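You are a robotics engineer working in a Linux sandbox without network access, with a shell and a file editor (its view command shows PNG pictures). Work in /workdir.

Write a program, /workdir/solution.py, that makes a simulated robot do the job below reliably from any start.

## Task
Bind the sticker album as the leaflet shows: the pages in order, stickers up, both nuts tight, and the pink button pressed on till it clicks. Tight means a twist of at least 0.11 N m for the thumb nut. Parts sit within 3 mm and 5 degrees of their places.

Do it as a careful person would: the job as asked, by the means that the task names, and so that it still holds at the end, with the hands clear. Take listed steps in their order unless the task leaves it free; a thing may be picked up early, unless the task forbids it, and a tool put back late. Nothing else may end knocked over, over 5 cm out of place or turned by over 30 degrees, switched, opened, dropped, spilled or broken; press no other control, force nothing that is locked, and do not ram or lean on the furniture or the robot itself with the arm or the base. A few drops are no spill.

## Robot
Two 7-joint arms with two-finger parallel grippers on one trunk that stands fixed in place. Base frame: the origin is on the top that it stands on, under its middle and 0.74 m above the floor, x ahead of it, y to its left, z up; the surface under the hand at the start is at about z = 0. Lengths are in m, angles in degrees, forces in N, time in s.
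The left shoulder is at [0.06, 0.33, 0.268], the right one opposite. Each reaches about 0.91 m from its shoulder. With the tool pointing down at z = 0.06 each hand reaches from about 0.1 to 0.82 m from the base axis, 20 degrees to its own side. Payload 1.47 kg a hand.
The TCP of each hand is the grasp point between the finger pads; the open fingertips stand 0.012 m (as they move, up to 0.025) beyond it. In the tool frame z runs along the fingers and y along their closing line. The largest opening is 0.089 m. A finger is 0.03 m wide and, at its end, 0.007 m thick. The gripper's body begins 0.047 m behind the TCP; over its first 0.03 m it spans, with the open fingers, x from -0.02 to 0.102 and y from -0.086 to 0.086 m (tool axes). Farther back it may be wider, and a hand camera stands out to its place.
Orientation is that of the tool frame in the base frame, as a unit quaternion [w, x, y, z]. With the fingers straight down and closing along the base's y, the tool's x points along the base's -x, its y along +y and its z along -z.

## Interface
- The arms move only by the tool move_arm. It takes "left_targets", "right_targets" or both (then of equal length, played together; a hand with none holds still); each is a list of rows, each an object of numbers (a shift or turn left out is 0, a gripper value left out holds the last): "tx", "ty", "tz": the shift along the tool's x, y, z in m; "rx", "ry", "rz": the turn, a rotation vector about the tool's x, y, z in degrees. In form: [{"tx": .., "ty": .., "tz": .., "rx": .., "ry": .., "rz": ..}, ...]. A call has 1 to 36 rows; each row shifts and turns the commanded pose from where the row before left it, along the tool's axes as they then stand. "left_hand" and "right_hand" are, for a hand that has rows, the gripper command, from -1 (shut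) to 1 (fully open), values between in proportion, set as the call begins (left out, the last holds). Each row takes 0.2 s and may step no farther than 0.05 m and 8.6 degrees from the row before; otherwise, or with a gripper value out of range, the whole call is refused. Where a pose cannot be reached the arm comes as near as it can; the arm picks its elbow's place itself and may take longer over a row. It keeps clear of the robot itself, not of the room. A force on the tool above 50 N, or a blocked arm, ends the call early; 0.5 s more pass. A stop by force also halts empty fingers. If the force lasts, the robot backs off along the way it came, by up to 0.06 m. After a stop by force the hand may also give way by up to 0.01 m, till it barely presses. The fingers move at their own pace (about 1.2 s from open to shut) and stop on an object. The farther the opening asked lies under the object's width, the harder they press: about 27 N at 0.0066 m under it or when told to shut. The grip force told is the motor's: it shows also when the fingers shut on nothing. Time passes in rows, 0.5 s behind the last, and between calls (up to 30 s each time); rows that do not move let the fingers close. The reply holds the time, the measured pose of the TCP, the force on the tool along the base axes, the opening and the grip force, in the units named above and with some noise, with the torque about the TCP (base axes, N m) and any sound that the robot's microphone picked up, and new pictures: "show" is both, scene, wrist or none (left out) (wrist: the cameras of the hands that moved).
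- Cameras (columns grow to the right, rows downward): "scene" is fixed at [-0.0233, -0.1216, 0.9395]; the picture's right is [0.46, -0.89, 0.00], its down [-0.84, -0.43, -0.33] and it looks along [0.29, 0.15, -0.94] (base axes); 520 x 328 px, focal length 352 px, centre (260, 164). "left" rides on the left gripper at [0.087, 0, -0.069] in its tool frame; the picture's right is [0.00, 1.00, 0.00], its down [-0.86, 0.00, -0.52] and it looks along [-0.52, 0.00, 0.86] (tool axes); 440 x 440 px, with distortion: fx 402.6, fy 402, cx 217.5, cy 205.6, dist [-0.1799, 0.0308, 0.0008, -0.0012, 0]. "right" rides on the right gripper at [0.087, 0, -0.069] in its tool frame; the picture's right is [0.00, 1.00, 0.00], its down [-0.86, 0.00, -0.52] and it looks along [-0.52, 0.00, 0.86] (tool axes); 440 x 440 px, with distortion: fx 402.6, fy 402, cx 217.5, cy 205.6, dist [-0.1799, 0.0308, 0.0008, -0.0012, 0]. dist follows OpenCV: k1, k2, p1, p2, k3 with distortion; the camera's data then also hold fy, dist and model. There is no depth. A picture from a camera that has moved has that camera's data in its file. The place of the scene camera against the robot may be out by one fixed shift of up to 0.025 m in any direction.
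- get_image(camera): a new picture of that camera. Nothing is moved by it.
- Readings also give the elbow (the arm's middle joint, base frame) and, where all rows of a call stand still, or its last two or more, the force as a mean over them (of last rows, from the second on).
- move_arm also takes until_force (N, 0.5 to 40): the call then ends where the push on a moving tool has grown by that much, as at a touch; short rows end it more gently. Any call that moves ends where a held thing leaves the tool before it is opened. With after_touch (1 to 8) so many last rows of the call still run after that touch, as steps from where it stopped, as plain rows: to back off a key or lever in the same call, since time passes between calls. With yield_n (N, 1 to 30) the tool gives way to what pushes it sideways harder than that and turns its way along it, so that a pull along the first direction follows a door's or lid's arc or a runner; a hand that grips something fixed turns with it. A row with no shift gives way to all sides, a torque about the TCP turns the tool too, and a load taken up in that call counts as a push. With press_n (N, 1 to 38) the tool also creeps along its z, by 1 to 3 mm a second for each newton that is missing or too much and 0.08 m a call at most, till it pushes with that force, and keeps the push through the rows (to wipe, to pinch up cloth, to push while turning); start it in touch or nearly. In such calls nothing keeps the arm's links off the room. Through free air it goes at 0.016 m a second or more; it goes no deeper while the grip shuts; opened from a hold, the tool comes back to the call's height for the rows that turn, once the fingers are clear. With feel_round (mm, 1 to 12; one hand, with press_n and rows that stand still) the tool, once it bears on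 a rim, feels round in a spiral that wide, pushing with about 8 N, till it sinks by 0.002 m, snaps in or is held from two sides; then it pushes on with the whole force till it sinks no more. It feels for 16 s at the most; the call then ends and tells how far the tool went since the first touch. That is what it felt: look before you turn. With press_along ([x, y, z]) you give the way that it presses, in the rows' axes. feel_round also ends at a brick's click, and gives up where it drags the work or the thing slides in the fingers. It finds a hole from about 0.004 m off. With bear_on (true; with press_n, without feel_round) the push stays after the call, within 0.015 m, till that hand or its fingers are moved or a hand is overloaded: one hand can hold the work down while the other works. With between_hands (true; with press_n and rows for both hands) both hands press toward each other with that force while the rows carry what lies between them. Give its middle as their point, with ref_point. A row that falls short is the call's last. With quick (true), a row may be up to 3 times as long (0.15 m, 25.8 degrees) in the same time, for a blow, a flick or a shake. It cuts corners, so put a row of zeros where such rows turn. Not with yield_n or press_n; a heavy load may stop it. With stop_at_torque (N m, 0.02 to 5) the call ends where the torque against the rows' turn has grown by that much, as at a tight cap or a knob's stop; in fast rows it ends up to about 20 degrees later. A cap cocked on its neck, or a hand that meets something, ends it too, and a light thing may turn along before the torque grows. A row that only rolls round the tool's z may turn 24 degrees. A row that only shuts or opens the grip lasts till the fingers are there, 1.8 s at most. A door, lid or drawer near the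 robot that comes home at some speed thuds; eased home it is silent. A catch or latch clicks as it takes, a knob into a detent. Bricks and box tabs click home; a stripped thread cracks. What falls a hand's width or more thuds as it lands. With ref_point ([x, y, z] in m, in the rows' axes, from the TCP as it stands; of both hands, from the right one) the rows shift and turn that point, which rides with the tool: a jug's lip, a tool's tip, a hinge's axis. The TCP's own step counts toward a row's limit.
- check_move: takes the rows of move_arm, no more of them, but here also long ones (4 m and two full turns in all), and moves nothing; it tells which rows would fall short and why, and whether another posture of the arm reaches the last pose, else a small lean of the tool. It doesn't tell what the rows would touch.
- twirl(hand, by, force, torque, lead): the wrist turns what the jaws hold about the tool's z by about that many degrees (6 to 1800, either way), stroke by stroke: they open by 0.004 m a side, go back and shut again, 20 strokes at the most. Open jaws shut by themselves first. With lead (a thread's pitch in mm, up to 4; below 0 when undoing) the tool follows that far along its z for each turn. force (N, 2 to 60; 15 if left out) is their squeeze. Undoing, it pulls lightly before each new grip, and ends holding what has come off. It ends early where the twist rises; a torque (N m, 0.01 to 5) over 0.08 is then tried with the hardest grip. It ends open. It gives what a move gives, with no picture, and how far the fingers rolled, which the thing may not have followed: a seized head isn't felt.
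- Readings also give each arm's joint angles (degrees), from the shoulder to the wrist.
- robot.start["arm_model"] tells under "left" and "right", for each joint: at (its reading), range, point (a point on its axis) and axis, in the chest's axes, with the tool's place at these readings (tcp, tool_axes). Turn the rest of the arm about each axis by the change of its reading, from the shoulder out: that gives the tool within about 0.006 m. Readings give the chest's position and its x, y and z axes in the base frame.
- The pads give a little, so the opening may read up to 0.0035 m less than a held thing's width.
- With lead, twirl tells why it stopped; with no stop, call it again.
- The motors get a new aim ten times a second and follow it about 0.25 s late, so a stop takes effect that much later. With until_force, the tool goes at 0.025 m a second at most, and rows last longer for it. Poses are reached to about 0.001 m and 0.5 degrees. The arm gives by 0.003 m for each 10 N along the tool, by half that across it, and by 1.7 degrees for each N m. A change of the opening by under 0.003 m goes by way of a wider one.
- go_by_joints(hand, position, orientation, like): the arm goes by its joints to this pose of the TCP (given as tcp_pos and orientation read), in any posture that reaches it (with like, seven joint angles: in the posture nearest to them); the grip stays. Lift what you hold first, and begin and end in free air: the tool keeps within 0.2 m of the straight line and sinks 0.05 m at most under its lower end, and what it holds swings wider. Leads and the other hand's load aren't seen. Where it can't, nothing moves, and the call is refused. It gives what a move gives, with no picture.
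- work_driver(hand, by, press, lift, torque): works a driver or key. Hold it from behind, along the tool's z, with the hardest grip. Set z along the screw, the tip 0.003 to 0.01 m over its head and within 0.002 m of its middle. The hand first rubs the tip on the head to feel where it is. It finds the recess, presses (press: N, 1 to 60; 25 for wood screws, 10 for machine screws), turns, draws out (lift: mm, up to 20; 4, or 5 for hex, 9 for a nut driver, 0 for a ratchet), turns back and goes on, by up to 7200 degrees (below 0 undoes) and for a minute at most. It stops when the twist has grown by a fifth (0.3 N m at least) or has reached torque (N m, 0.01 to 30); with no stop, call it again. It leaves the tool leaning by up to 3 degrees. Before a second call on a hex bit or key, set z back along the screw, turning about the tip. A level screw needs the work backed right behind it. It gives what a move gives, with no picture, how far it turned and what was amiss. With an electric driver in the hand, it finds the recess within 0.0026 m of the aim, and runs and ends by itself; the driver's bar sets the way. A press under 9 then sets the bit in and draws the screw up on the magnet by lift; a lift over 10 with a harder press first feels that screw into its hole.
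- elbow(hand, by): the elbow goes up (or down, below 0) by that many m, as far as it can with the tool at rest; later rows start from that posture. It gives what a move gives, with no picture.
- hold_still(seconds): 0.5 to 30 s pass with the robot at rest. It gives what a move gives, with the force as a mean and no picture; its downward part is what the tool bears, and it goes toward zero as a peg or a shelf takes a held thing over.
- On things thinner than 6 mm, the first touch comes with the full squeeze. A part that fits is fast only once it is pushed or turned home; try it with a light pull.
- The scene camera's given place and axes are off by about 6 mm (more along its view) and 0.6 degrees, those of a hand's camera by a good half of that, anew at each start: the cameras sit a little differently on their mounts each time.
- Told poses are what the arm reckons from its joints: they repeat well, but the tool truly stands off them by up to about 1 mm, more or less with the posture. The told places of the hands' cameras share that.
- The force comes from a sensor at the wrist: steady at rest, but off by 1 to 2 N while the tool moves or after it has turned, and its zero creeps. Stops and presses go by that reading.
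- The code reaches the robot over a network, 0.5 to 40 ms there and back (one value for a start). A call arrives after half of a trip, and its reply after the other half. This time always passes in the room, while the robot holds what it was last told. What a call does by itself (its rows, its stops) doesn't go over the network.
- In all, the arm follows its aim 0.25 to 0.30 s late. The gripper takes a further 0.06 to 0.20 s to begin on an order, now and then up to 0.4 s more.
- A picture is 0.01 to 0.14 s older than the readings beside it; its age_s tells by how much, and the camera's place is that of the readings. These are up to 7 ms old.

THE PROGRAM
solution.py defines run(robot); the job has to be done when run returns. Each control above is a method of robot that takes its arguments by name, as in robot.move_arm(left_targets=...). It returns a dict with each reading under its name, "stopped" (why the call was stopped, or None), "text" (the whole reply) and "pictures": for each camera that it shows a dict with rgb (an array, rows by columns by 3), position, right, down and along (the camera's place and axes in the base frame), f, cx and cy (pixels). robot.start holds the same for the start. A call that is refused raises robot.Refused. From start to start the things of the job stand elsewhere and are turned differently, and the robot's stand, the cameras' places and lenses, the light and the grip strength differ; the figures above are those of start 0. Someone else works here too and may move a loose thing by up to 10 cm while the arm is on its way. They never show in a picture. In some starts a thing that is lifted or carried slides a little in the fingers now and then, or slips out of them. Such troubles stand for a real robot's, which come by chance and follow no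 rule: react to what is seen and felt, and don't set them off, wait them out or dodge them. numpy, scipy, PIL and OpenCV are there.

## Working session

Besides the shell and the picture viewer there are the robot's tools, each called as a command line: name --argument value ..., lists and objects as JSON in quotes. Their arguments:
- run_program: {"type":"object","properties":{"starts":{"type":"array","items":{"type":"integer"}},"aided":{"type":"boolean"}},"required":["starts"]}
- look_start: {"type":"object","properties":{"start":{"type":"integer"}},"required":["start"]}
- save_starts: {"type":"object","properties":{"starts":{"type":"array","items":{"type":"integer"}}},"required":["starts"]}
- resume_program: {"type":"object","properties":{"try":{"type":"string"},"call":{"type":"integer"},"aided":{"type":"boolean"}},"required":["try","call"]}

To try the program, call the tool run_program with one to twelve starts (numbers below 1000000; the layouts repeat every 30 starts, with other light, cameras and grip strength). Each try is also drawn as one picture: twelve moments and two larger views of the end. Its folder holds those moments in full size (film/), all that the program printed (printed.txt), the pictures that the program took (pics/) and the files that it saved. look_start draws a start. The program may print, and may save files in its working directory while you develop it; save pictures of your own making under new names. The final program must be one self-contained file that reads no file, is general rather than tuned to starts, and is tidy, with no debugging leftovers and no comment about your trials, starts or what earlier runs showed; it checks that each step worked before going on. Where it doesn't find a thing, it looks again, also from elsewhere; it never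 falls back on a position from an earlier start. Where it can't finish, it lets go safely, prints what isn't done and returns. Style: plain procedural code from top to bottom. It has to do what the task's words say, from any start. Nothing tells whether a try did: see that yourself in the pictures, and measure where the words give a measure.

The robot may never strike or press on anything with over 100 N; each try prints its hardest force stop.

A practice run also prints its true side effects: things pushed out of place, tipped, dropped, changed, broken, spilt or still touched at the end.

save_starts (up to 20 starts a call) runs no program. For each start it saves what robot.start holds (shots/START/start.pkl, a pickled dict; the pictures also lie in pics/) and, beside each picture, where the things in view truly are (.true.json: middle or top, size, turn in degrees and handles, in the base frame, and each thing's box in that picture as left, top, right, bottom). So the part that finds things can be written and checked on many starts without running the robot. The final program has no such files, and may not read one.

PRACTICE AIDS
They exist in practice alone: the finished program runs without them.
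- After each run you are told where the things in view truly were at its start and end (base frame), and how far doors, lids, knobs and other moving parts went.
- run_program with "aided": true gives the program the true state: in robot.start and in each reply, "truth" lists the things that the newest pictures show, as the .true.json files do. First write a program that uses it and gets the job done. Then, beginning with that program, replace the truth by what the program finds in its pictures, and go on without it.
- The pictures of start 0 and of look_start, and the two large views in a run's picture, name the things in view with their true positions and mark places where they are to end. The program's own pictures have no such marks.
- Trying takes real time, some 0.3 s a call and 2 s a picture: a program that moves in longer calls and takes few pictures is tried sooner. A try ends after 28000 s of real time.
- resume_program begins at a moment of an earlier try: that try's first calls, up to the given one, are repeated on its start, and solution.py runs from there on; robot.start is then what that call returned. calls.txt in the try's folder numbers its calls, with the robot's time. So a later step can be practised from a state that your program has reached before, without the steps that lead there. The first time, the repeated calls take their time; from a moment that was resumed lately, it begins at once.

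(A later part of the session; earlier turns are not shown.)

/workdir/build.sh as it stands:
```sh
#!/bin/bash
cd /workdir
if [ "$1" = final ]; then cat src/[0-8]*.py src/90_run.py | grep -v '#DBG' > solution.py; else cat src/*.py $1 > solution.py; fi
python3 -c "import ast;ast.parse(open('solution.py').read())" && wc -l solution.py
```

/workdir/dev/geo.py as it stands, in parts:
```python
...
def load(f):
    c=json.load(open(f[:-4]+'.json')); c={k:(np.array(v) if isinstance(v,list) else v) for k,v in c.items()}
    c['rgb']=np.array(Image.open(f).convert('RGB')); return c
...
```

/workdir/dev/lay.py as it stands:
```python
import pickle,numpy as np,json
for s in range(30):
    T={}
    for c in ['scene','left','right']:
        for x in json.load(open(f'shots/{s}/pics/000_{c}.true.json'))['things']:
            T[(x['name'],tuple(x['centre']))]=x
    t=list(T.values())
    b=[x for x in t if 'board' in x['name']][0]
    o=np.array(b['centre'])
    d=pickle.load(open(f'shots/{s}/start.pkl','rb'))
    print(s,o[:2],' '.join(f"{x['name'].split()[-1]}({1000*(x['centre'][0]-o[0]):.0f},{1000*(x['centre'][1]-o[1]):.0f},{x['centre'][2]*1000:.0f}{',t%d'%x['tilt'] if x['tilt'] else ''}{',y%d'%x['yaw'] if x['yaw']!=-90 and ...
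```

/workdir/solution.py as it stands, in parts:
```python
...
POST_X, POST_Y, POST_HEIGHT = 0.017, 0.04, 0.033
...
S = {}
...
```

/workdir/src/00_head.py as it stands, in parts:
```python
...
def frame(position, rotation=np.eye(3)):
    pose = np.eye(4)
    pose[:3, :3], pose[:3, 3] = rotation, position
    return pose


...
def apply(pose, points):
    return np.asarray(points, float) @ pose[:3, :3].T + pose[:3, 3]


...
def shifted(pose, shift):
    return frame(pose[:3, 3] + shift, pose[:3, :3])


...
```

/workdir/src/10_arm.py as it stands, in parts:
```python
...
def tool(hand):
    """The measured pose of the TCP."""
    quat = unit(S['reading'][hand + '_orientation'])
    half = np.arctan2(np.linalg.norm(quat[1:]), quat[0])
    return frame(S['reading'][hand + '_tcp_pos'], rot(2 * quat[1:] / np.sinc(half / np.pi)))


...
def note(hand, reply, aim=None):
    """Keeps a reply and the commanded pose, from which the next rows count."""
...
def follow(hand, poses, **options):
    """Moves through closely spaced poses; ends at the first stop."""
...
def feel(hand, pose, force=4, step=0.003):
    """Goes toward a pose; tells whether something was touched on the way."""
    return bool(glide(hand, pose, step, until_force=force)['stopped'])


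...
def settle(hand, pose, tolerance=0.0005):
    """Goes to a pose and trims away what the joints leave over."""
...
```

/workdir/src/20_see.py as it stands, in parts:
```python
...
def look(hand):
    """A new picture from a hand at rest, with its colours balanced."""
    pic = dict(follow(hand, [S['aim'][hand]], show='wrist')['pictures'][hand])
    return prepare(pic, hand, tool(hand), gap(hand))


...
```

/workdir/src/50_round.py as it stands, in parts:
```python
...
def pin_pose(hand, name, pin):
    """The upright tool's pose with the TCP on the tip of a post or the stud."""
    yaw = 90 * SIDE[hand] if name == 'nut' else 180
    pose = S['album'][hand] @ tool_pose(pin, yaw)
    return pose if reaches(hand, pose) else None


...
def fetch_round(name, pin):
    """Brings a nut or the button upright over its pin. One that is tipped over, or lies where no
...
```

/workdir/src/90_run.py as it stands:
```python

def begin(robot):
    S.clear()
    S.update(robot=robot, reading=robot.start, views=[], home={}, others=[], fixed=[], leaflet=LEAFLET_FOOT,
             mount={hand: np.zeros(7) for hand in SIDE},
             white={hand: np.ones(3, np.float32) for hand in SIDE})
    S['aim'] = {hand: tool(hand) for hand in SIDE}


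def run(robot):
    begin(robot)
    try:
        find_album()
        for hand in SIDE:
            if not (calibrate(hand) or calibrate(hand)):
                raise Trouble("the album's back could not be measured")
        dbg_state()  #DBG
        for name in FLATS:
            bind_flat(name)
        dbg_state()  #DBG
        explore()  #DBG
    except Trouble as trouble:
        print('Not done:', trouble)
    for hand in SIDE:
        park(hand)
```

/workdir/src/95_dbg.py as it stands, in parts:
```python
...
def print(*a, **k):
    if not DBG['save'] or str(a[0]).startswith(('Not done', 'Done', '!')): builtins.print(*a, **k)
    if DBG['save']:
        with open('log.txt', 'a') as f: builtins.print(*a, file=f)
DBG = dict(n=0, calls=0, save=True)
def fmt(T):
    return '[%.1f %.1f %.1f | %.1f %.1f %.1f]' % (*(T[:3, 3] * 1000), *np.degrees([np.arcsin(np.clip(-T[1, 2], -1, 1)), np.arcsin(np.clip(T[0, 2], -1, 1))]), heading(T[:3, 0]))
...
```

```bash
cd /workdir; cat src/40_small.py src/50_round.py
```

```text
# ---------------------------------------------------------------- seeing nuts and button

def round_patches(pic, name, z):
    """The patches that could be a nut or the button at about this height, with their places."""
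    found = []
    for contour in patches(pic, name):
        (u, v), radius = cv2.minEnclosingCircle(contour)
        place = on_plane(pic, [[u, v]], z)[0]
        size = 2 * radius * apply(inverse(camera(pic)), place)[2] / pic['f']
        fill = cv2.contourArea(cv2.convexHull(contour)) / (np.pi * radius ** 2)
        if 0.015 < size < 0.034 and fill > 0.5:
            found.append((place, contour))
    return found


def spot_rounds(pic, name):
    """Rough places of the loose things in a picture that look like a nut or the button."""
    found, eye = [], camera(pic)[:3, 3]
    for place, _ in round_patches(pic, name, BOARD_Z + HEIGHT[name] / 2):
        if not floor_at(place):
            place = eye + (place - eye) * (eye[2] - HEIGHT[name] / 2) / (eye[2] - place[2])
        fixed = any(np.linalg.norm(np.cross(unit(place - eye), done - eye)) < 0.009
                    for done in S['fixed'])
        if on_table(place, 0.015) and not fixed:
            found.append(place)
    return found


def round_frame(middle, axis):
    """A round part's frame: in its middle, z pointing from its bore to its cap."""
    turn = np.cross([0, 0, 1], unit(axis))
    return frame(middle, rot(unit(turn + [1e-9, 0, 0]) * np.radians(slant(unit(axis)))))


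def ring(radius, z, count=24):
    angles = np.linspace(0, 2 * np.pi, count, endpoint=False)
    return np.c_[radius * np.cos(angles), radius * np.sin(angles), np.full(count, z)]


def extents(ways, basis):
    """How far a bundle of rays reaches to each side of the basis's last axis."""
    local = ways @ basis
    return (local[:, :2] / local[:, 2:] @ ring(1, 0)[:, :2].T).max(0)


def bore_evidence(pic, name, pose):
    """Above zero where the end that is in view looks as it should: dark in the middle for the
    bore's end, plain for the cap."""
    facing = pose[:3, 2] @ unit(camera(pic)[:3, 3] - pose[:3, 3])
    z = np.sign(facing) * HEIGHT[name] / 2
    middle, around = (sample(pic['hsv'], project(pic, apply(pose, ring(radius, z))))[:, 0, 2]
                      for radius in (0.0012, 0.0055))
    darkness = np.clip(0.72 - np.median(middle) / np.percentile(around, 25), -0.25, 0.25) * 4
    return -darkness * np.sign(facing) * np.clip(2.5 * abs(facing) - 0.4, 0, 1)


def fit_round(pics, name, place):
    """The pose of a nut or the button from its silhouettes in pictures from several sides, or
    None."""
    views = []
    for pic in pics:
        near = [(np.linalg.norm(at - place), contour)
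                for at, contour in round_patches(pic, name, place[2])]
        distance, contour = min(near, key=lambda item: item[0], default=(1, None))
        if distance < 0.025:
            ways = rays(pic, contour)
            basis = round_frame(place, ways.mean(0))[:3, :3]
            views.append((pic, camera(pic)[:3, 3], basis, extents(ways, basis)))
    if len(views) < 2:
        return None
    body = np.vstack([ring(radius, z - HEIGHT[name] / 2) for radius, z in PROFILE[name]])

    def pose_at(start, x):
        return nudge(start, np.r_[x[:5], 0])

    def misses(x, start):
        points = apply(pose_at(start, x), body)
        return np.concatenate([(extents(points - eye, basis) - seen) * np.linalg.norm(place - eye)
                               for _, eye, basis, seen in views]) + x[5]

    def penalised(x, start):
        return np.r_[softened(misses(x, start) / 0.00025), x[5] / 0.0001]

    across = np.vstack([basis[:, :2].T for _, _, basis, _ in views])
    offsets = np.concatenate([eye @ basis[:, :2] for _, eye, basis, _ in views])
    middle = np.linalg.lstsq(across, offsets, rcond=None)[0]
    found = []
    for axis in np.vstack([[[0, 0, 1], [0, 0, -1]], ring(1, 0.6, 5), -ring(1, 0.6, 5)]):
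        start = round_frame(middle, axis)
        best = least_squares(penalised, np.zeros(6), x_scale=[0.001] * 3 + [0.2, 0.2, 0.0003],
                             args=(start,), max_nfev=15)
        pose = pose_at(start, best.x)
        evidence = sum(bore_evidence(pic, name, pose) for pic, *_ in views)
        found.append((best.cost - 4 * evidence, np.median(np.abs(misses(best.x, start))), pose))
    cost, error, pose = min(found, key=lambda item: item[0])
    print('ROUND', name, [p['n'] for p, *_ in views], (pose[:3, 3] * 1000).round(1), 'tilt %.0f to %.0f' % (slant(pose[:3, 2]), heading(pose[:3, 2])), 'err %.2f cost %.1f' % (error * 1000, cost), 'next', min([(round(c, 1), round(slant(p[:3, 2]))) for c, e, p in found if p[:3, 2] @ pose[:3, 2] < 0.9], default=None), [round(float(bore_evidence(p, name, pose)), 1) for p, *_ in views])  #DBG
    return pose if error < 0.0006 and np.linalg.norm(pose[:3, 3] - place) < 0.04 else None


def close_views(hand, place):
    """Tool poses from which a place is seen from close by, round about."""
    toward = heading(shoulder(hand) - place[:2])
    for turn in (0, 45, -45, 90, -90, 135, -135):
        for back, up in ((0, 0.065), (0.05, 0.065), (0.1, 0.09)):
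            pose = tool_pose(place + [0, 0, up], toward + turn) @ frame([back, 0, 0])
            if clearance(pose, FULL_GAP, 0.01) > 0.008 and reaches(hand, pose):
                yield pose
                break


def measure_round(name, place):
    """Looks at a round part from three sides. Gives the hand and the part's pose, or Nones."""
    for hand in hands_for(place):
        pics = []
        for pose in close_views(hand, place):
            set_gap(hand, FULL_GAP)
            if travel(hand, pose):
                pics.append(look(hand))
                if not any(np.linalg.norm(at - place) < 0.03
                           for at, _ in round_patches(pics[0], name, place[2])):
                    return None, None
            if len(pics) >= 3:
                part = fit_round(pics, name, place)
                if part is not None or len(pics) > 3:
                    break
        else:
            part = fit_round(pics, name, place)
        if part is not None:
            S['others'] = [at for pic in pics for kind in HEIGHT for at in spot_rounds(pic, kind)
                           if np.linalg.norm(at[:2] - part[:2, 3]) > 0.015]
            return hand, part
    return None, None


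# ---------------------------------------------------------------- handling nuts and button

def body_low(name, pose):
    """The height of a round part's lowest point."""
    rims = [ring(radius, z - HEIGHT[name] / 2) for radius, z in PROFILE[name]]
    return apply(pose, np.vstack(rims))[:, 2].min()


def round_grips(name, part):
    """The ways to grip a round part without meeting anything, as a cost, the tool's yaw and lean,
    the tool's pose and the part's width between the fingers."""
    axis, middle = part[:3, 2], part[:3, 3]
    for yaw in wrap(heading(axis) + np.arange(0, 360, 15)):
        skew = abs(axis @ rot_z(yaw)[:, 1])
        if 0.27 < skew < 0.96:
            continue
        width = DIAMETER[name] if skew < 0.5 else HEIGHT[name]
        tip = tip_depth(width)
        for lean in (0, 15, -15, 25, -25, -40):
            for offset in (0, -0.004, 0.004, -0.009, 0.009):
                take = tool_pose(middle, yaw, lean) @ frame([-offset, 0, 0.008 - tip])
                take = shifted(take, [0, 0, max(0, 0.001 - clearance(take, width + 0.009))])
                x, _, z = apply(inverse(take), middle + np.outer([-0.004, 0, 0.004], axis)).T
                cover = np.clip(np.minimum(tip - z, FINGER_HALF - np.abs(x)), -0.002, 0.005).mean()
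                if cover > 0.0015:
                    crowded = clearance(take, width + 0.009, 0.005) < 0
                    cost = (abs(lean) / 100 + 250 * (0.005 - cover) + 2 * min(skew, 1.1 - skew)
                            + 10 * abs(offset) + 0.3 * crowded)
                    yield cost, yaw, lean, take, width


def righting_cost(name, held, lean):
    """How much is left to do once a held part is let go on the board with the tool at this lean.
    Tilted by less than half a right angle it settles upright."""
    pose = tool_pose([0, 0, 0], 0, lean)
    tips = apply(pose, grid([-FINGER_HALF, FINGER_HALF], [0]) + [0, 0, tip_depth(0.02)])[:, 2].min()
    fall = max(0, body_low(name, pose @ held) - tips)
    left = np.interp(slant((pose @ held)[:3, 2]), (0, 30, 45, 60, 75, 100, 118, 130, 180),
                     (0, 0.5, 2, 4.5, 4, 4, 6, 8, 8))
    return left + abs(lean) / 200 + 150 * fall + 5 * (fall > 0.006)


def free_place(hand, lean, near):
    """A tool pose of this lean over a free part of the board, or None."""
    spots = apply(frame([*S['middle'][:2], BOARD_Z]), grid(np.linspace(-0.1, 0.1, 5), [-0.13, 0.13]))
    for spot in sorted(spots, key=lambda spot: np.linalg.norm(spot - near)):
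        if any(np.linalg.norm(spot - other) < 0.055 for other in S['others']):
            continue
        for turn in (0, 30, -30, 60, -60):
            pose = tool_pose(spot, heading(shoulder(hand) - spot[:2]) + turn, lean)
            pose = pose @ frame([0, 0, -tip_depth(0.02)])
            pose = shifted(pose, [0, 0, FINGER_HALF * abs(pose[2, 0])])
            if (clearance(pose, 0.04, 0.01) > -0.003
                    and posture(hand, [at_height(pose, 0.08), pose]) is not None):
                return pose
    return None


def round_plans(seer, name, part, pin):
    """Yields ways to move a round part, the best first: hand, grip, width, and where it is to be
    laid down; None there means that it can go straight on its pin."""
    options = []
    for cost, yaw, lean, take, width in round_grips(name, part):
        held = inverse(take) @ part
        direct = slant(part[:3, 2]) < 1 and lean == 0 and abs(held[0, 3]) < 0.001
        for hand in SIDE:
            base = cost + 0.5 * (hand != seer) + abs(wrist_roll(hand, take)) / 500
            if direct:
                options.append((base - 5, hand, yaw, lean, None, take, width))
            options += [(base + righting_cost(name, held, put), hand, yaw, lean, put, take, width)
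                        for put in (25, 15, 0, -15, -25, -40, -52, -65)]
    tried, places = set(), {}
    for cost, hand, yaw, lean, put, take, width in sorted(options, key=lambda option: option[0]):
        if (hand, put) not in places:
            places[hand, put] = (pin_pose(hand, name, pin) if put is None
                                 else free_place(hand, put, part[:3, 3]))
        if places[hand, put] is None or (hand, yaw, lean) in tried:
            continue
        tried.add((hand, yaw, lean))
        if reaches(hand, take):
            print('PLAN', name, '%.2f' % cost, hand, 'yaw %.0f lean' % yaw, lean, 'put', put, 'held', (apply(inverse(take), part[:3, 3]) * 1000).round(1), 'left %.0f' % slant((places[hand, put] @ inverse(take) @ part)[:3, 2]))  #DBG
            yield hand, take, width, None if put is None else places[hand, put]


def pin_pose(hand, name, pin):
    """The upright tool's pose with the TCP on the tip of a post or the stud."""
    yaw = 90 * SIDE[hand] if name == 'nut' else 180
    pose = S['album'][hand] @ tool_pose(pin, yaw)
    return pose if reaches(hand, pose) else None


def grip_round(hand, part, take, width):
    """Picks a round part up from the hovering pose. Gives its pose in the hand, or None."""
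    settle(hand, shifted(take, [0, 0, 0.018]))
    if feel(hand, take, 3, 0.002):
        glide(hand, shifted(S['aim'][hand], [0, 0, 0.0007]))
    if tool(hand)[2, 3] < take[2, 3] + 0.004:
        set_gap(hand, width - 0.01)
        if holds(hand) and abs(gap(hand) - width + 0.001) < 0.0035:
            held = inverse(tool(hand)) @ part
            axis = held[:3, 2] * ([1, 0, 1] if abs(held[1, 2]) < 0.5 else [0, 1, 0])
            rise(hand, tool(hand)[2, 3] + 0.012, 0.004)
            return round_frame(held[:3, 3] * [1, 0, 1], axis)
        set_gap(hand, width + 0.009)
    rise(hand, 0.09)
    return None


def carry_low(hand, pose):
    """Takes a round part to a pose, no higher than the things on the way ask for."""
    start = S['aim'][hand]
    way = (pose[:3, 3] - start[:3, 3]) * [1, 1, 0]
    out = shifted(start, way * min(0.4, 0.05 / max(np.linalg.norm(way), 0.01)))
    poses = [start] + line(hand, start, out, 0.02) + line(hand, out, pose, 0.02)
    needs = [p[2, 3] + np.clip(0.012 - clearance(p, 0.02, 0.012), 0, 0.06) for p in poses]
    heights = [max(need - 0.01 * max(0, abs(i - j) - 1) for j, need in enumerate(needs))
               for i in range(len(poses))]
    rise(hand, heights[0], 0.01)
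    if holds(hand):
        follow(hand, [at_height(p, z) for p, z in zip(poses[1:], heights[1:])])
    end = at_height(pose, heights[-1])
    return holds(hand) and (is_at(hand, end) or travel(hand, end)) and holds(hand)


def lay_down(hand):
    """Lowers what the hand holds till it touches, and lets go."""
    if holds(hand):
        now = S['aim'][hand]
        feel(hand, shifted(now, [0, 0, -0.005 - max(0, tips_height(hand, now))]), 3, 0.002)
        set_gap(hand, gap(hand) + 0.012)
    rise(hand, tool(hand)[2, 3] + 0.03, 0.006)


def fetch_round(name, pin):
    """Brings a nut or the button upright over its pin. One that is tipped over, or lies where no
    upright grip fits, is first laid on a free part of the board. Gives the hand and the part's
    pose in it."""
    last = []
    for _ in range(12):
        seer = None
        for place in chain(last, sightings(lambda pic: spot_rounds(pic, name))):
            seer, part = measure_round(name, place)
            if seer:
                break
        if seer is None:
            break
        if min(slant(part[:3, 2]), slant(-part[:3, 2])) < 14:
            part = round_frame(part[:3, 3], part[:3, 2] * [0, 0, 1])
        S['leaflet'] = max(S['leaflet'], part[0, 3] - S['middle'][0] + 0.008)
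        last = [part[:3, 3]]
        for hand, take, width, put in round_plans(seer, name, part, pin):
            shift = S['album'][hand][:3, 3] - S['album'][seer][:3, 3]
            set_gap(hand, width + 0.009)
            if travel(hand, shifted(take, shift + [0, 0, 0.045]), [take]):
                break
        else:
            break
        held = grip_round(hand, shifted(part, shift), shifted(take, shift), width)
        if held is None:
            continue
        if put is None:
            if carry_low(hand, shifted(pin_pose(hand, name, pin), [0, 0, 0.04])):
                return hand, held
        elif carry_low(hand, put):
            last = [apply(put, held[:3, 3]) * [1, 1, 0] + [0, 0, BOARD_Z + 0.007]]
        lay_down(hand)
        glance(hand)
    raise Trouble(f'a {name} could not be picked up')
```

```bash
cd /workdir; ls dev runs; cat dev/x1.py dev/ed.py dev/off.py; python3 dev/lay.py | head -40; ls runs/012_start6 | head -5; tail -5 runs/012_start6/calls.txt
```

```text
dev:
col.py
crops.py
e1.py
e2.py
e3.py
ed.py
geo.py
k.py
lay.py
lib.py
m.py
mont.py
off.py
r1.py
t1.py
t2.py
t3.py
vis0.py
vis1.py
vis2.py
w.py
x1.py
z.py

runs:
002_start1
004_start0
005_start0
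006_start0
007_start0
008_start0
009_start0
010_start14
010_start6
010_start8
010_start9
011_start14
011_start20
011_start23
011_start25
011_start6
011_start9
012_start14
012_start23
012_start25
012_start6
012_start9
def explore():
    S['views'] = []
    got = {'nut': [], 'button': []}
    for hand, pose in overviews():
        set_gap(hand, FULL_GAP); travel(hand, pose); pic = look(hand)
        for name in got:
            for p in spot_rounds(pic, name):
                print('SPOT', pic['n'], name, (p * 1000).round(0))
                if all(np.linalg.norm(p - q) > 0.025 for q in got[name]): got[name].append(p)
    for name in got:
        for p in got[name][:3]:
            for hand in hands_for(p):
                poses = [q for q in (view_pose(p, y, 0.075) for y in (0, 60, -60, 120, -120, 180)) if posture(hand, [at_height(q, 0.15), q]) is not None and clearance(q, FULL_GAP) > 0.005]
                if len(poses) >= 2: break
            for q in poses[:3]:
                travel(hand, q); pic = look(hand); print('CLOSE', pic['n'], name, (p * 1000).round(0), hand, round(tool_yaw(q)))
import sys,re
def sub(f,a,b,n=1):
    p='/workdir/src/'+f; s=open(p).read()
    assert s.count(a)>=1,('missing',a[:60]); assert n==0 or s.count(a)==n,('count',s.count(a),a[:60])
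    open(p,'w').write(s.replace(a,b))
def setfn(f,name,text):
    p='/workdir/src/'+f; s=open(p).read()
    m=re.search(r'^def %s\(.*?(?=^\S|\Z)'%name,s,re.S|re.M); assert m,name
    tail=re.search(r'\n*$',m.group(0)).group(0)
    open(p,'w').write(s[:m.start()]+(text.strip('\n')+tail if text.strip() else '')+s[m.end():])
import sys,pickle,types,json,glob; sys.path.insert(0,'/workdir')
import numpy as np, cv2
from PIL import Image
src=''.join(open(f).read() for f in sorted(glob.glob('/workdir/src/*.py')))
exec(src); DBG['save']=False
def fake(s):
    d=pickle.load(open(f'/workdir/shots/{s%30}/start.pkl','rb')); begin(types.SimpleNamespace(start=d)); return d
def getpic(run,n):
    p=pickle.load(open(glob.glob(f'/workdir/runs/{run}*/p{n:03d}.pkl')[0],'rb'))
    S.update({k:v for k,v in p.pop('S').items() if v is not None})
    return prepare(p,p['hand'],p['tool'],p['gap'])
0 [0.322 0.061] page(0,-225,18) page(99,225,18) page(-100,-225,18) page(-101,225,18) page(100,-225,18) page(-1,225,18) cover(110,0,21) bar(-115,0,20) nut(60,117,16) nut(74,320,7) button(6,95,15) back(0,0,27) leaflet(286,-29,133,y-88) L [0.3521, 0.1715, 0.3331] R [0.361, -0.1521, 0.3324]
1 [0.372 0.011] page(0,-225,18) page(99,225,18) page(-100,-225,18) page(-101,225,18) page(100,-225,18) page(-1,225,18) cover(110,0,21) bar(-115,0,20) nut(39,102,16) button(-234,-43,6) back(0,0,27) leaflet(284,11,133,y-92) L [0.3885, 0.0459, 0.3211] R [0.3995, -0.2333, 0.3165]
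2 [ 0.372 -0.089] page(0,-225,18) page(99,225,18) page(-100,-225,18) page(-101,225,18) page(100,-225,18) page(-1,225,18) cover(110,0,21) bar(-115,0,20) nut(-176,321,7) nut(146,-133,16) leaflet(285,-55,133,y-92) back(0,0,27) L [0.4996, 0.0017, 0.2851] R [0.3802, -0.4834, 0.3528]
3 [0.322 0.011] nut(135,-93,16) nut(5,-110,16) button(-204,-37,6) leaflet(297,18,133,y-92) L [0.3883, 0.049, 0.3134] R [0.3652, -0.2839, 0.3155]
4 [0.372 0.061] nut(-45,-96,16) nut(-148,30,16) button(-5,-124,15) L [0.4505, 0.105, 0.2464] R [0.3956, -0.2406, 0.3434]
5 [0.372 0.111] nut(-143,-129,16) button(-174,-249,6) leaflet(286,13,133,y-93) L [0.374, 0.1144, 0.3095] R [0.409, -0.2165, 0.3211]
6 [0.322 0.061] nut(-174,166,7) nut(85,-100,16) button(168,-97,10,t40) leaflet(300,-10,133,y-92) twine(340,-510,35,y90) L [0.3769, 0.1056, 0.3011] R [0.4167, -0.2022, 0.2902]
7 [0.372 0.111] nut(150,-97,16) nut(58,337,7) button(-255,-106,6) leaflet(294,-35,133,y-88) twine(340,-511,35,y90) L [0.4393, 0.143, 0.2509] R [0.4139, -0.207, 0.2638]
8 [0.372 0.111] nut(193,163,7,t180) nut(56,98,16) button(-24,-115,15) leaflet(303,19,133,y-89) twine(340,-510,35,y90) L [0.4188, 0.1961, 0.2955] R [0.4305, -0.1704, 0.2801]
9 [0.372 0.111] nut(-197,83,7) nut(-75,38,16) button(196,-4,9,t90) leaflet(306,-19,133,y-89) twine(340,-510,35,y90) L [0.3923, 0.2458, 0.3532] R [0.441, -0.1403, 0.2495]
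10 [0.322 0.011] nut(50,-87,16) nut(-178,-150,7) button(40,107,15) leaflet(292,5,133,y-86) L [0.3878, 0.0539, 0.3417] R [0.3894, -0.2505, 0.3318]
11 [0.372 0.061] nut(-144,98,16) nut(-2,-138,16) button(-71,-71,15) leaflet(290,-28,133,y-94) L [0.3714, 0.1239, 0.3381] R [0.3546, -0.1668, 0.3435]
12 [0.372 0.061] nut(-236,-117,7) nut(131,88,16) button(126,124,15) leaflet(293,11,133,y-91) L [0.4307, 0.1706, 0.2913] R [0.4209, -0.1929, 0.2712]
13 [0.322 0.061] nut(30,-133,16) nut(-2,133,16) button(124,132,15) leaflet(298,21,133,y-89) twine(340,-511,35,y90) L [0.3806, 0.0899, 0.318] R [0.4181, -0.1973, 0.265]
14 [0.372 0.111] nut(127,-99,16) nut(-161,301,9,t63) button(49,97,15) leaflet(297,-11,133,y-88) twine(340,-510,35,y90) L [0.399, 0.2342, 0.3408] R [0.4275, -0.1777, 0.2654]
15 [0.322 0.061] nut(-232,162,7) nut(-149,141,16) button(36,-374,6) leaflet(287,7,133,y-89) L [0.3879, 0.0546, 0.281] R [0.3689, -0.2796, 0.351]
16 [0.372 0.111] nut(102,-111,16) nut(145,96,16) button(59,-30,15) leaflet(289,-58,133,y-88) twine(340,-510,35,y90) L [0.3669, 0.1367, 0.3298] R [0.4388, -0.1476, 0.2867]
17 [0.322 0.011] nut(-245,107,7) nut(157,266,16) button(-213,-55,6) L [0.3899, 0.0371, 0.3355] R [0.3741, -0.2716, 0.3459]
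18 [0.322 0.111] nut(47,-98,16) button(57,6,15) leaflet(299,-101,133,y-91) twine(340,-510,35,y90) L [0.407, 0.2206, 0.2857] R [0.4176, -0.1992, 0.2658]
19 [0.322 0.061] nut(-204,37,7) button(-6,-91,15) leaflet(287,-30,133,y-94) L [0.4467, 0.1208, 0.2692] R [0.3388, -0.1968, 0.3495]
20 [0.372 0.111] nut(-153,81,16) nut(-211,-22,7) button(-168,-10,10,t42) twine(340,-511,35,y90) L [0.3564, 0.1617, 0.3298] R [0.4467, -0.1206, 0.2554]
21 [0.372 0.061] nut(-105,-124,16) nut(-52,52,16) button(-46,108,15) leaflet(297,56,133,y-89) twine(340,-510,35,y90) L [0.4536, 0.0951, 0.2637] R [0.4249, -0.2688, 0.2715]
22 [0.372 0.011] nut(-223,-150,7) nut(6,-98,16) button(120,-126,15) leaflet(290,63,133,y-87) twine(340,-510,35,y90) L [0.4626, -0.0047, 0.3054] R [0.4178, -0.3324, 0.2575]
23 [0.372 0.061] nut(-29,-125,16) nut(-144,329,7) button(-192,-226,9,t90) leaflet(282,46,133,y-88) L [0.3898, 0.0326, 0.3024] R [0.3918, -0.246, 0.2884]
24 [0.372 0.111] nut(85,-105,16) nut(48,137,16) button(-2,-357,6) leaflet(302,16,133,y-89) twine(340,-511,35,y90) L [0.3746, 0.1135, 0.3024] R [0.4052, -0.2246, 0.3035]
25 [0.372 0.061] nut(181,105,10,t151) nut(-87,133,16) button(-174,99,6) L [0.4412, 0.1394, 0.2725] R [0.4274, -0.1776, 0.284]
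26 [0.372 0.111] nut(128,-121,16) nut(-71,29,16) button(-70,-54,15) leaflet(291,84,133,y-89) twine(340,-510,35,y90) L [0.4443, 0.1291, 0.2919] R [0.4313, -0.1681, 0.273]
27 [ 0.322 -0.039] nut(45,-94,16) nut(107,-134,16) button(168,-270,10,t43) leaflet(278,15,133,y-89) twine(340,-511,35,y90) L [0.4616, -0.0319, 0.2912] R [0.4427, -0.4632, 0.2968]
28 [0.322 0.061] nut(13,-85,16) nut(-141,-114,16) button(24,139,15) leaflet(288,-9,133,y-92) twine(340,-511,35,y90) L [0.3583, 0.1583, 0.3361] R [0.4107, -0.2133, 0.2688]
29 [0.372 0.011] nut(-185,122,7,t180) nut(-140,-108,16) button(63,-347,6) leaflet(297,12,133,y-91) L [0.5604, 0.0242, 0.2591] R [0.3739, -0.272, 0.3095]
calls.txt
f002.jpg
f003.jpg
f004.jpg
f005.jpg
301 436.9 s go_by_joints
302 438.1 s move_arm
303 438.9 s move_arm
304 440.1 s move_arm
305 441.5 s go_by_joints
```

View /workdir/start0/pics/000_scene.png

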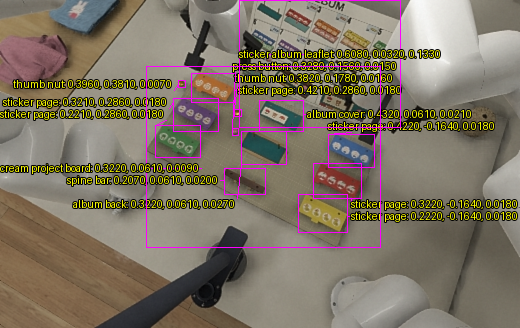

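```bash
cd /workdir; cat > src/60_fasten.py <<'EOF'


# ---------------------------------------------------------------- nuts and button onto their pins

def set_on_pin(hand, name, pin, held):
    """Lowers the held part's bore over a pin and feels it in."""
    over = pin_pose(hand, name, pin)
    bore = apply(held, [0, 0, -HEIGHT[name] / 2])
    over = over @ frame(-bore)
    settle(hand, shifted(over, [0, 0, 0.004]))
    look(hand)  #DBG
    touched = feel(hand, shifted(over, [0, 0, -0.012]), 3, 0.001)
    print('ONPIN', touched, (tool(hand)[2, 3] - over[2, 3]) * 1000)  #DBG
    return over
EOF
cat > dev/res.py <<'EOF'
def resume(robot, folder):
    start = int(folder.split('start')[1])
    first = pickle.load(open('/workdir/shots/%d/start.pkl' % (start % 30), 'rb'))
    builtins.print('keys', 'arm_model' in robot.start)
    if 'arm_model' not in robot.start:
        robot.start['arm_model'] = first['arm_model']
    begin(robot)
    old = pickle.load(open('/workdir/runs/%s/state.pkl' % folder, 'rb'))
    old.pop('aim'); S.update(old)
def truth(tag=''):
    for t in S['reading'].get('truth', []):
        if any(k in t['name'] for k in ('nut', 'button', 'bar')): print('TRUE', tag, t)
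EOF
cat > dev/x2.py <<'EOF'
def run(robot):
    resume(robot, '012_start14')
    pin = [POST_X, -POST_Y, POST_HEIGHT]
    hand, held = fetch_round('nut', pin)
    print('held', fmt(held))
    over = set_on_pin(hand, 'nut', pin, held)
    look(hand); truth()
    r = follow(hand, [S['aim'][hand]] * 5, press_n=5)
    print(r['text'])
    look(hand); truth()
    for i in range(4):
        r = note(hand, robot.twirl(hand=hand, by=360, force=15, torque=0.15, lead=1.0))
        print(r['text'])
        look(hand); truth()
EOF
cat dev/res.py dev/x2.py > /tmp/x.py; ./build.sh /tmp/x.py; sed -n 280,286p runs/012_start14/calls.txt; grep -n "STATE" runs/012_start14/log.txt
```

```text
1390 solution.py
280 381.6 s move_arm
281 382.6 s move_arm
282 383.8 s move_arm
283 385.1 s move_arm
284 385.9 s move_arm
285 386.7 s move_arm
286 387.7 s move_arm
61:STATE at call 35
400:STATE at call 284
```

resume_program --try "012_start14" --call 284 --aided true

```text
start 14: the program ran to its end; ended at 545 s after 37 calls; force stops 0; side effects: none; picture: runs/013_start14/film.png
truly, at the start (base frame, m): sticker page middle [0.372, -0.114, 0.018], turned -90.0 degrees; sticker page middle [0.471, 0.336, 0.018], turned -90.0 degrees; sticker page middle [0.272, -0.114, 0.018], turned -90.0 degrees; sticker page middle [0.271, 0.336, 0.018], turned -90.0 degrees; sticker page middle [0.472, -0.114, 0.018], turned -90.0 degrees; sticker page middle [0.371, 0.336, 0.018], turned -90.0 degrees; album cover middle [0.482, 0.111, 0.021], turned -90.0 degrees; spine bar middle [0.257, 0.111, 0.02], turned -90.0 degrees; thumb nut middle [0.499, 0.012, 0.016], turned 33.0 degrees; thumb nut middle [0.211, 0.412, 0.009], turned -2.0 degrees; press button middle [0.421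, 0.208, 0.015], turned 100.0 degrees; album back middle [0.372, 0.111, 0.027], turned -90.0 degrees; cream project board middle [0.372, 0.111, 0.009], turned -90.0 degrees; sticker album leaflet middle [0.669, 0.1, 0.133], turned -88.0 degrees; ball of twine middle [0.712, -0.399, 0.035], turned 90.0 degrees
truly, at the end (base frame, m): sticker page middle [0.37, 0.112, 0.014], turned -90.0 degrees; sticker page middle [0.37, 0.111, 0.017], turned -90.0 degrees; sticker page middle [0.37, 0.111, 0.019], turned -90.0 degrees; sticker page middle [0.369, 0.111, 0.022], turned -89.0 degrees; sticker page middle [0.37, 0.111, 0.024], turned -90.0 degrees; sticker page middle [0.37, 0.111, 0.027], turned -90.0 degrees; album cover middle [0.373, 0.111, 0.032], turned -90.0 degrees; spine bar middle [0.39, 0.112, 0.034], turned -91.0 degrees; thumb nut middle [0.39, 0.072, 0.045], turned -49.0 degrees; thumb nut middle [0.211, 0.412, 0.009], turned -3.0 degrees; press button middle [0.421, 0.208, 0.015], turned 100.0 degrees; album back middle [0.373, 0.112, 0.027], turned -90.0 degrees; cream project board middle [0.372, 0.111, 0.009], turned -90.0 degrees; sticker album leaflet middle [0.669, 0.1, 0.133], turned -88.0 degrees; ball of twine middle [0.712, -0.399, 0.035], turned 90.0 degrees
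keys True
```

```bash
cd /workdir; cut -c1-420 runs/013_start14/log.txt | grep -v "^left_\|^right_\|^chest\|^left joints\|^right joints" | head -150
```

```text
  .1 387s l rise<travel [390.6 112.8 150.3] y90 s0 e [0.5 0.3 0.3] F [-0.1, 0.3, -0.3] g88.8/0 el0.31 J4,7=139,-59 
  .2 388s l swing<travel [377.2 -24.1 300.8] y90 s0 e [-0.2  0.   0.8] F [0.2, 0.0, 0.0] g88.8/0 el0.29 J4,7=106,-42 
  .3 389s l look<sightings [377.5 -23.8 300.4] y90 s0 e [0.1 0.3 0.4] F [0.2, 0.1, -0.2] g88.8/0 el0.29 J4,7=106,-42 
  PIC 1
  .4 391s l swing<travel [501.0 11.6 150.1] y144 s0 e [1.  0.1 0.1] F [0.2, -0.2, -0.3] g88.8/0 el0.26 J4,7=106,3 
  .5 392s l travel<measure_round [499.8 11.3 80.9] y144 s0 e [-0.2 -0.2  0.4] F [0.2, 0.2, 0.1] g88.8/0 el0.25 J4,7=110,5 
  .6 393s l look<measure_round [500.0 11.8 80.2] y144 s0 e [ 0.   0.3 -0.3] F [-0.1, 0.2, -0.2] g88.8/0 el0.25 J4,7=110,5 
  PIC 2
  .7 394s l rise<travel [499.5 11.4 149.3] y144 s0 e [-0.5 -0.1 -0.7] F [0.0, 0.2, -0.3] g88.8/0 el0.26 J4,7=107,4 
  .8 396s l swing<travel [500.5 11.1 149.9] y-171 s0 e [ 0.5 -0.4 -0.1] F [0.0, 0.0, -0.2] g88.8/0 el0.26 J4,7=106,49 
  .9 397s l travel<measure_round [500.7 11.5 80.4] y-171 s0 e [ 0.7  0.  -0.1] F [0.1, -0.1, 0.0] g88.8/0 el0.25 J4,7=110,50 
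  .10 398s l look<measure_round [500.5 11.4 80.7] y-171 s0 e [ 0.5 -0.1  0.2] F [-0.1, -0.1, -0.1] g88.8/0 el0.25 J4,7=110,50 
  PIC 3
  .11 399s l rise<travel [499.7 11.9 150.1] y-171 s0 e [-0.3  0.4  0.1] F [0.1, 0.0, -0.3] g88.8/0 el0.26 J4,7=107,49 
  .12 401s l swing<travel [500.3 11.4 150.0] y99 s0 e [ 0.3 -0.1  0. ] F [0.1, 0.2, -0.2] g88.8/0 el0.27 J4,7=107,-40 
  .13 403s l travel<measure_round [499.7 11.2 79.8] y99 s0 e [-0.3 -0.3 -0.7] F [0.1, 0.1, 0.0] g88.8/0 el0.26 J4,7=110,-38 
  .14 403s l look<measure_round [499.6 11.7 80.3] y99 s0 e [-0.4  0.2 -0.2] F [0.0, 0.0, -0.2] g88.8/0 el0.26 J4,7=110,-38 
  PIC 4
ROUND nut [2, 3, 4] [499.6  10.3  16.3] tilt 0 to 74 err 0.07 cost -3.1 next (np.float64(13.3), 47) [1.0, 1.0, 1.0]
PLAN nut -4.73 left yaw -180 lean 0 put None held [ 0.   0.  18.7] left 0
  .15 407s l set_gap<fetch_round [499.7 11.7 80.3] y99 s0 e [-0.3  0.2 -0.2] F [0.1, 0.0, 0.1] g27.5/0 el0.26 J4,7=110,-38 
  .16 408s l rise<travel [500.4 11.9 150.8] y99 s0 e [0.4 0.4 0.8] F [0.0, 0.1, 0.0] g27.5/0 el0.27 J4,7=107,-40 
  .17 410s l swing<travel [499.5 10.2 150.1] y180 s0 e [-0.1 -0.1  0.1] F [0.0, -0.1, -0.1] g27.5/0 el0.26 J4,7=107,40 
  .18 412s l travel<fetch_round [499.6 9.9 80.7] y180 s0 e [-0.  -0.4  0.7] F [0.1, 0.0, 0.1] g27.5/0 el0.25 J4,7=110,42 
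  .19 413s l settle<grip_round [499.9 10.4 53.1] y180 s0 e [0.3 0.1 0.1] F [0.1, 0.0, 0.0] g27.5/0 el0.25 J4,7=111,42 
  .20 415s l feel<grip_round [499.7 9.9 35.1] y180 s0 e [ 0.1 -0.4  0.1] F [-0.3, -0.1, -0.1] g27.5/0 el0.24 J4,7=111,43 
  .21 417s l set_gap<grip_round [499.7 10.0 35.0] y180 s0 e [ 0.1 -0.3  0. ] F [-0.2, 0.3, 0.4] g18.9/23 el0.24 J4,7=111,43 
  .22 418s l rise<grip_round [499.9 10.5 46.8] y180 s0 e [ 0.3  0.2 -0.2] F [-0.1, 0.0, -0.6] g18.9/23 el0.24 J4,7=111,42 
  .23 422s l carry_low<fetch_round [390.2 70.4 86.4] y90 s0 e [ 0.4  0.9 -0.1] F [0.0, 0.0, -0.2] g18.9/23 el0.29 J4,7=138,-49 
held [-0.1 -0.0 18.7 | 0.0 0.1 180.0]
  .24 422s l settle<set_on_pin [390.0 69.5 75.3] y90 s0 e [ 0.2  0.1 -0.4] F [-0.1, 0.2, -0.3] g18.9/23 el0.29 J4,7=138,-48 
  .25 423s l look<set_on_pin [390.2 69.0 76.2] y90 s0 e [ 0.4 -0.4  0.5] F [-0.1, 0.2, -0.3] g18.9/24 el0.29 J4,7=138,-48 
  PIC 5
  .26 426s l feel<set_on_pin [390.0 68.6 67.3] y90 s0 e [ 0.2 -0.8 -0. ] F [-0.4, -0.7, 0.1] g18.9/23 el0.29 J4,7=139,-47 stopped in row 10 (left hand): the force on the tool changed by as much as was asked; the commanded pose now lies on the row's line, as far along as the tool got
ONPIN True -4.421376924316226
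  .27 427s l look<run [390.0 68.6 67.3] y90 s0 e [ 0.2 -0.8 -0. ] F [-0.5, -0.8, 0.1] g18.9/23 el0.29 J4,7=139,-47 
  PIC 6
TRUE  {'name': 'spine bar', 'centre': [0.39, 0.11, 0.034], 'size': [0.12, 0.018, 0.006], 'yaw': -90.0, 'tilt': 0, 'foot_top_z': [0.031, 0.037]}
TRUE  {'name': 'thumb nut', 'centre': [0.39, 0.071, 0.048], 'size': [0.019, 0.019, 0.013], 'yaw': -56.0, 'tilt': 0, 'foot_top_z': [0.042, 0.055]}
TRUE  {'name': 'thumb nut', 'centre': [0.211, 0.412, 0.009], 'size': [0.019, 0.019, 0.013], 'yaw': -3.0, 'tilt': 62, 'foot_top_z': [-0.006, 0.024]}
TRUE  {'name': 'press button', 'centre': [0.421, 0.208, 0.015], 'size': [0.018, 0.018, 0.012], 'yaw': 100.0, 'tilt': 0, 'foot_top_z': [0.009, 0.021]}
  .28 428s l run<<module> [390.2 68.5 67.1] y90 s0 e None F [-2.4, 0.7, 5.0] g18.9/23 el0.29 J4,7=139,-47 
clock: 428.4
  .29 429s l look<run [390.2 68.4 67.1] y90 s0 e [ 0.  -0.1  0. ] F [-2.4, 0.7, 5.0] g18.9/23 el0.29 J4,7=139,-47 
  PIC 7
TRUE  {'name': 'spine bar', 'centre': [0.39, 0.11, 0.033], 'size': [0.12, 0.018, 0.006], 'yaw': -90.0, 'tilt': 0, 'foot_top_z': [0.03, 0.037]}
TRUE  {'name': 'thumb nut', 'centre': [0.39, 0.07, 0.048], 'size': [0.019, 0.019, 0.013], 'yaw': -56.0, 'tilt': 0, 'foot_top_z': [0.041, 0.054]}
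TRUE  {'name': 'thumb nut', 'centre': [0.211, 0.412, 0.009], 'size': [0.019, 0.019, 0.013], 'yaw': -3.0, 'tilt': 62, 'foot_top_z': [-0.006, 0.024]}
TRUE  {'name': 'press button', 'centre': [0.421, 0.208, 0.015], 'size': [0.018, 0.018, 0.012], 'yaw': 100.0, 'tilt': 0, 'foot_top_z': [0.009, 0.021]}
  .30 457s l run<<module> [390.6 69.9 66.4] y90 s0 e None F [0.2, 0.1, 0.1] g28.9/0 el0.29 J4,7=138,-47 fingers rolled: 360.0 ; strokes: 4
clock: 457.0
fingers rolled: 360.0
strokes: 4
  .31 458s l look<run [390.7 69.9 66.4] y90 s0 e [0.1 0.  0. ] F [0.2, 0.0, 0.1] g28.9/0 el0.29 J4,7=138,-47 
  PIC 8
TRUE  {'name': 'spine bar', 'centre': [0.39, 0.111, 0.034], 'size': [0.12, 0.018, 0.006], 'yaw': -90.0, 'tilt': 0, 'foot_top_z': [0.031, 0.037]}
TRUE  {'name': 'thumb nut', 'centre': [0.39, 0.071, 0.047], 'size': [0.019, 0.019, 0.013], 'yaw': -56.0, 'tilt': 0, 'foot_top_z': [0.041, 0.054]}
TRUE  {'name': 'thumb nut', 'centre': [0.211, 0.412, 0.009], 'size': [0.019, 0.019, 0.013], 'yaw': -3.0, 'tilt': 62, 'foot_top_z': [-0.006, 0.024]}
TRUE  {'name': 'press button', 'centre': [0.421, 0.208, 0.015], 'size': [0.018, 0.018, 0.012], 'yaw': 100.0, 'tilt': 0, 'foot_top_z': [0.009, 0.021]}
  .32 486s l run<<module> [389.5 70.3 65.1] y90 s1 e None F [-0.1, -0.2, -0.1] g28.9/0 el0.29 J4,7=140,-47 fingers rolled: 360.0 ; strokes: 4
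clock: 486.4
fingers rolled: 360.0
strokes: 4
  .33 487s l look<run [389.5 70.3 65.1] y90 s1 e [0. 0. 0.] F [-0.1, -0.2, -0.2] g28.9/0 el0.29 J4,7=140,-47 
  PIC 9
TRUE  {'name': 'spine bar', 'centre': [0.39, 0.111, 0.034], 'size': [0.12, 0.018, 0.006], 'yaw': -91.0, 'tilt': 0, 'foot_top_z': [0.031, 0.037]}
TRUE  {'name': 'thumb nut', 'centre': [0.39, 0.072, 0.046], 'size': [0.019, 0.019, 0.013], 'yaw': -55.0, 'tilt': 0, 'foot_top_z': [0.04, 0.053]}
TRUE  {'name': 'thumb nut', 'centre': [0.211, 0.412, 0.009], 'size': [0.019, 0.019, 0.013], 'yaw': -3.0, 'tilt': 62, 'foot_top_z': [-0.006, 0.024]}
TRUE  {'name': 'press button', 'centre': [0.421, 0.208, 0.015], 'size': [0.018, 0.018, 0.012], 'yaw': 100.0, 'tilt': 0, 'foot_top_z': [0.009, 0.021]}
  .34 515s l run<<module> [389.8 70.3 64.6] y90 s1 e None F [-0.2, 0.0, -0.2] g28.9/0 el0.29 J4,7=140,-47 fingers rolled: 360.0 ; strokes: 4
clock: 515.4
fingers rolled: 360.0
strokes: 4
  .35 516s l look<run [389.8 70.3 64.6] y90 s1 e [0. 0. 0.] F [-0.2, -0.1, -0.3] g28.9/0 el0.29 J4,7=140,-47 
  PIC 10
TRUE  {'name': 'spine bar', 'centre': [0.39, 0.112, 0.034], 'size': [0.12, 0.018, 0.006], 'yaw': -90.0, 'tilt': 0, 'foot_top_z': [0.031, 0.037]}
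TRUE  {'name': 'thumb nut', 'centre': [0.39, 0.072, 0.046], 'size': [0.019, 0.019, 0.013], 'yaw': -54.0, 'tilt': 0, 'foot_top_z': [0.039, 0.052]}
TRUE  {'name': 'thumb nut', 'centre': [0.211, 0.412, 0.009], 'size': [0.019, 0.019, 0.013], 'yaw': -3.0, 'tilt': 62, 'foot_top_z': [-0.006, 0.024]}
TRUE  {'name': 'press button', 'centre': [0.421, 0.208, 0.015], 'size': [0.018, 0.018, 0.012], 'yaw': 100.0, 'tilt': 0, 'foot_top_z': [0.009, 0.021]}
  .36 544s l run<<module> [389.6 70.6 63.6] y90 s1 e None F [0.2, 0.0, -0.3] g28.4/0 el0.29 J4,7=140,-46 fingers rolled: 360.0 ; strokes: 4
clock: 544.2
fingers rolled: 360.0
strokes: 4
  .37 545s l look<run [389.6 70.6 63.5] y90 s1 e [ 0.   0.  -0.1] F [0.1, -0.1, -0.3] g28.4/0 el0.29 J4,7=140,-46 
  PIC 11
TRUE  {'name': 'spine bar', 'centre': [0.39, 0.112, 0.034], 'size': [0.12, 0.018, 0.006], 'yaw': -91.0, 'tilt': 0, 'foot_top_z': [0.031, 0.037]}
TRUE  {'name': 'thumb nut', 'centre': [0.39, 0.072, 0.045], 'size': [0.019, 0.019, 0.013], 'yaw': -49.0, 'tilt': 0, 'foot_top_z': [0.038, 0.051]}
TRUE  {'name': 'thumb nut', 'centre': [0.211, 0.412, 0.009], 'size': [0.019, 0.019, 0.013], 'yaw': -3.0, 'tilt': 62, 'foot_top_z': [-0.006, 0.024]}
TRUE  {'name': 'press button', 'centre': [0.421, 0.208, 0.015], 'size': [0.018, 0.018, 0.012], 'yaw': 100.0, 'tilt': 0, 'foot_top_z': [0.009, 0.021]}
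```

```bash
cd /workdir; cat dev/m.py; cat dev/z.py; ls runs/013_start14 runs/013_start14/pics
```

```text
import sys,numpy as np,cv2,glob
from PIL import Image
# usage: m.py out cols scale rot files...
out,cols,sc,rot=sys.argv[1],int(sys.argv[2]),float(sys.argv[3]),int(sys.argv[4])
ims=[]
for f in sys.argv[5:]:
    im=np.array(Image.open(f).convert('RGB'))
    if rot: im=np.ascontiguousarray(im[::-1,::-1])
    im=cv2.resize(im,None,fx=sc,fy=sc,interpolation=cv2.INTER_CUBIC if sc>1 else cv2.INTER_AREA)
    cv2.putText(im,f.split('/')[-1][:-4],(5,16),0,0.5,(255,255,0),1)
    ims.append(im)
H=max(i.shape[0] for i in ims);W=max(i.shape[1] for i in ims)
ims=[np.pad(i,((0,H-i.shape[0]),(0,W-i.shape[1]),(0,0))) for i in ims]
while len(ims)%cols: ims.append(ims[0]*0)
Image.fromarray(np.vstack([np.hstack(ims[i:i+cols]) for i in range(0,len(ims),cols)])).save(out)
import sys,numpy as np,cv2
from PIL import Image
# z.py out scale cols file:x0,y0,x1,y1 ...
out,sc,cols=sys.argv[1],float(sys.argv[2]),int(sys.argv[3])
ims=[]
for a in sys.argv[4:]:
    f,b=a.split(':'); x0,y0,x1,y1=map(int,b.split(','))
    im=np.array(Image.open(f).convert('RGB'))[y0:y1,x0:x1]
    im=(255*(im/255.)**0.75).astype(np.uint8)
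    ims.append(cv2.resize(im,None,fx=sc,fy=sc,interpolation=cv2.INTER_CUBIC))
H=max(i.shape[0] for i in ims);W=max(i.shape[1] for i in ims)
ims=[np.pad(i,((0,H-i.shape[0]+4),(0,W-i.shape[1]+4),(0,0))) for i in ims]
while len(ims)%cols: ims.append(ims[0]*0)
Image.fromarray(np.vstack([np.hstack(ims[i:i+cols]) for i in range(0,len(ims),cols)])).save(out)
runs/013_start14:
calls.txt
film
film.png
log.txt
p001.pkl
p002.pkl
p003.pkl
p004.pkl
p005.pkl
p006.pkl
p007.pkl
p008.pkl
p009.pkl
p010.pkl
p011.pkl
pics
printed.txt
solution.py

runs/013_start14/pics:
326_left.json
326_left.png
329_left.json
329_left.png
332_left.json
332_left.png
336_left.json
336_left.png
341_left.json
341_left.png
352_left.json
352_left.png
355_left.json
355_left.png
357_left.json
357_left.png
360_left.json
360_left.png
363_left.json
363_left.png
366_left.json
366_left.png
369_left.json
369_left.png
```

```bash
cd /workdir/runs/013_start14/pics; python3 /workdir/dev/m.py /workdir/out/a.png 3 1 0 329_left.png 341_left.png 352_left.png 355_left.png 360_left.png 369_left.png
```

```text
(no output)
```

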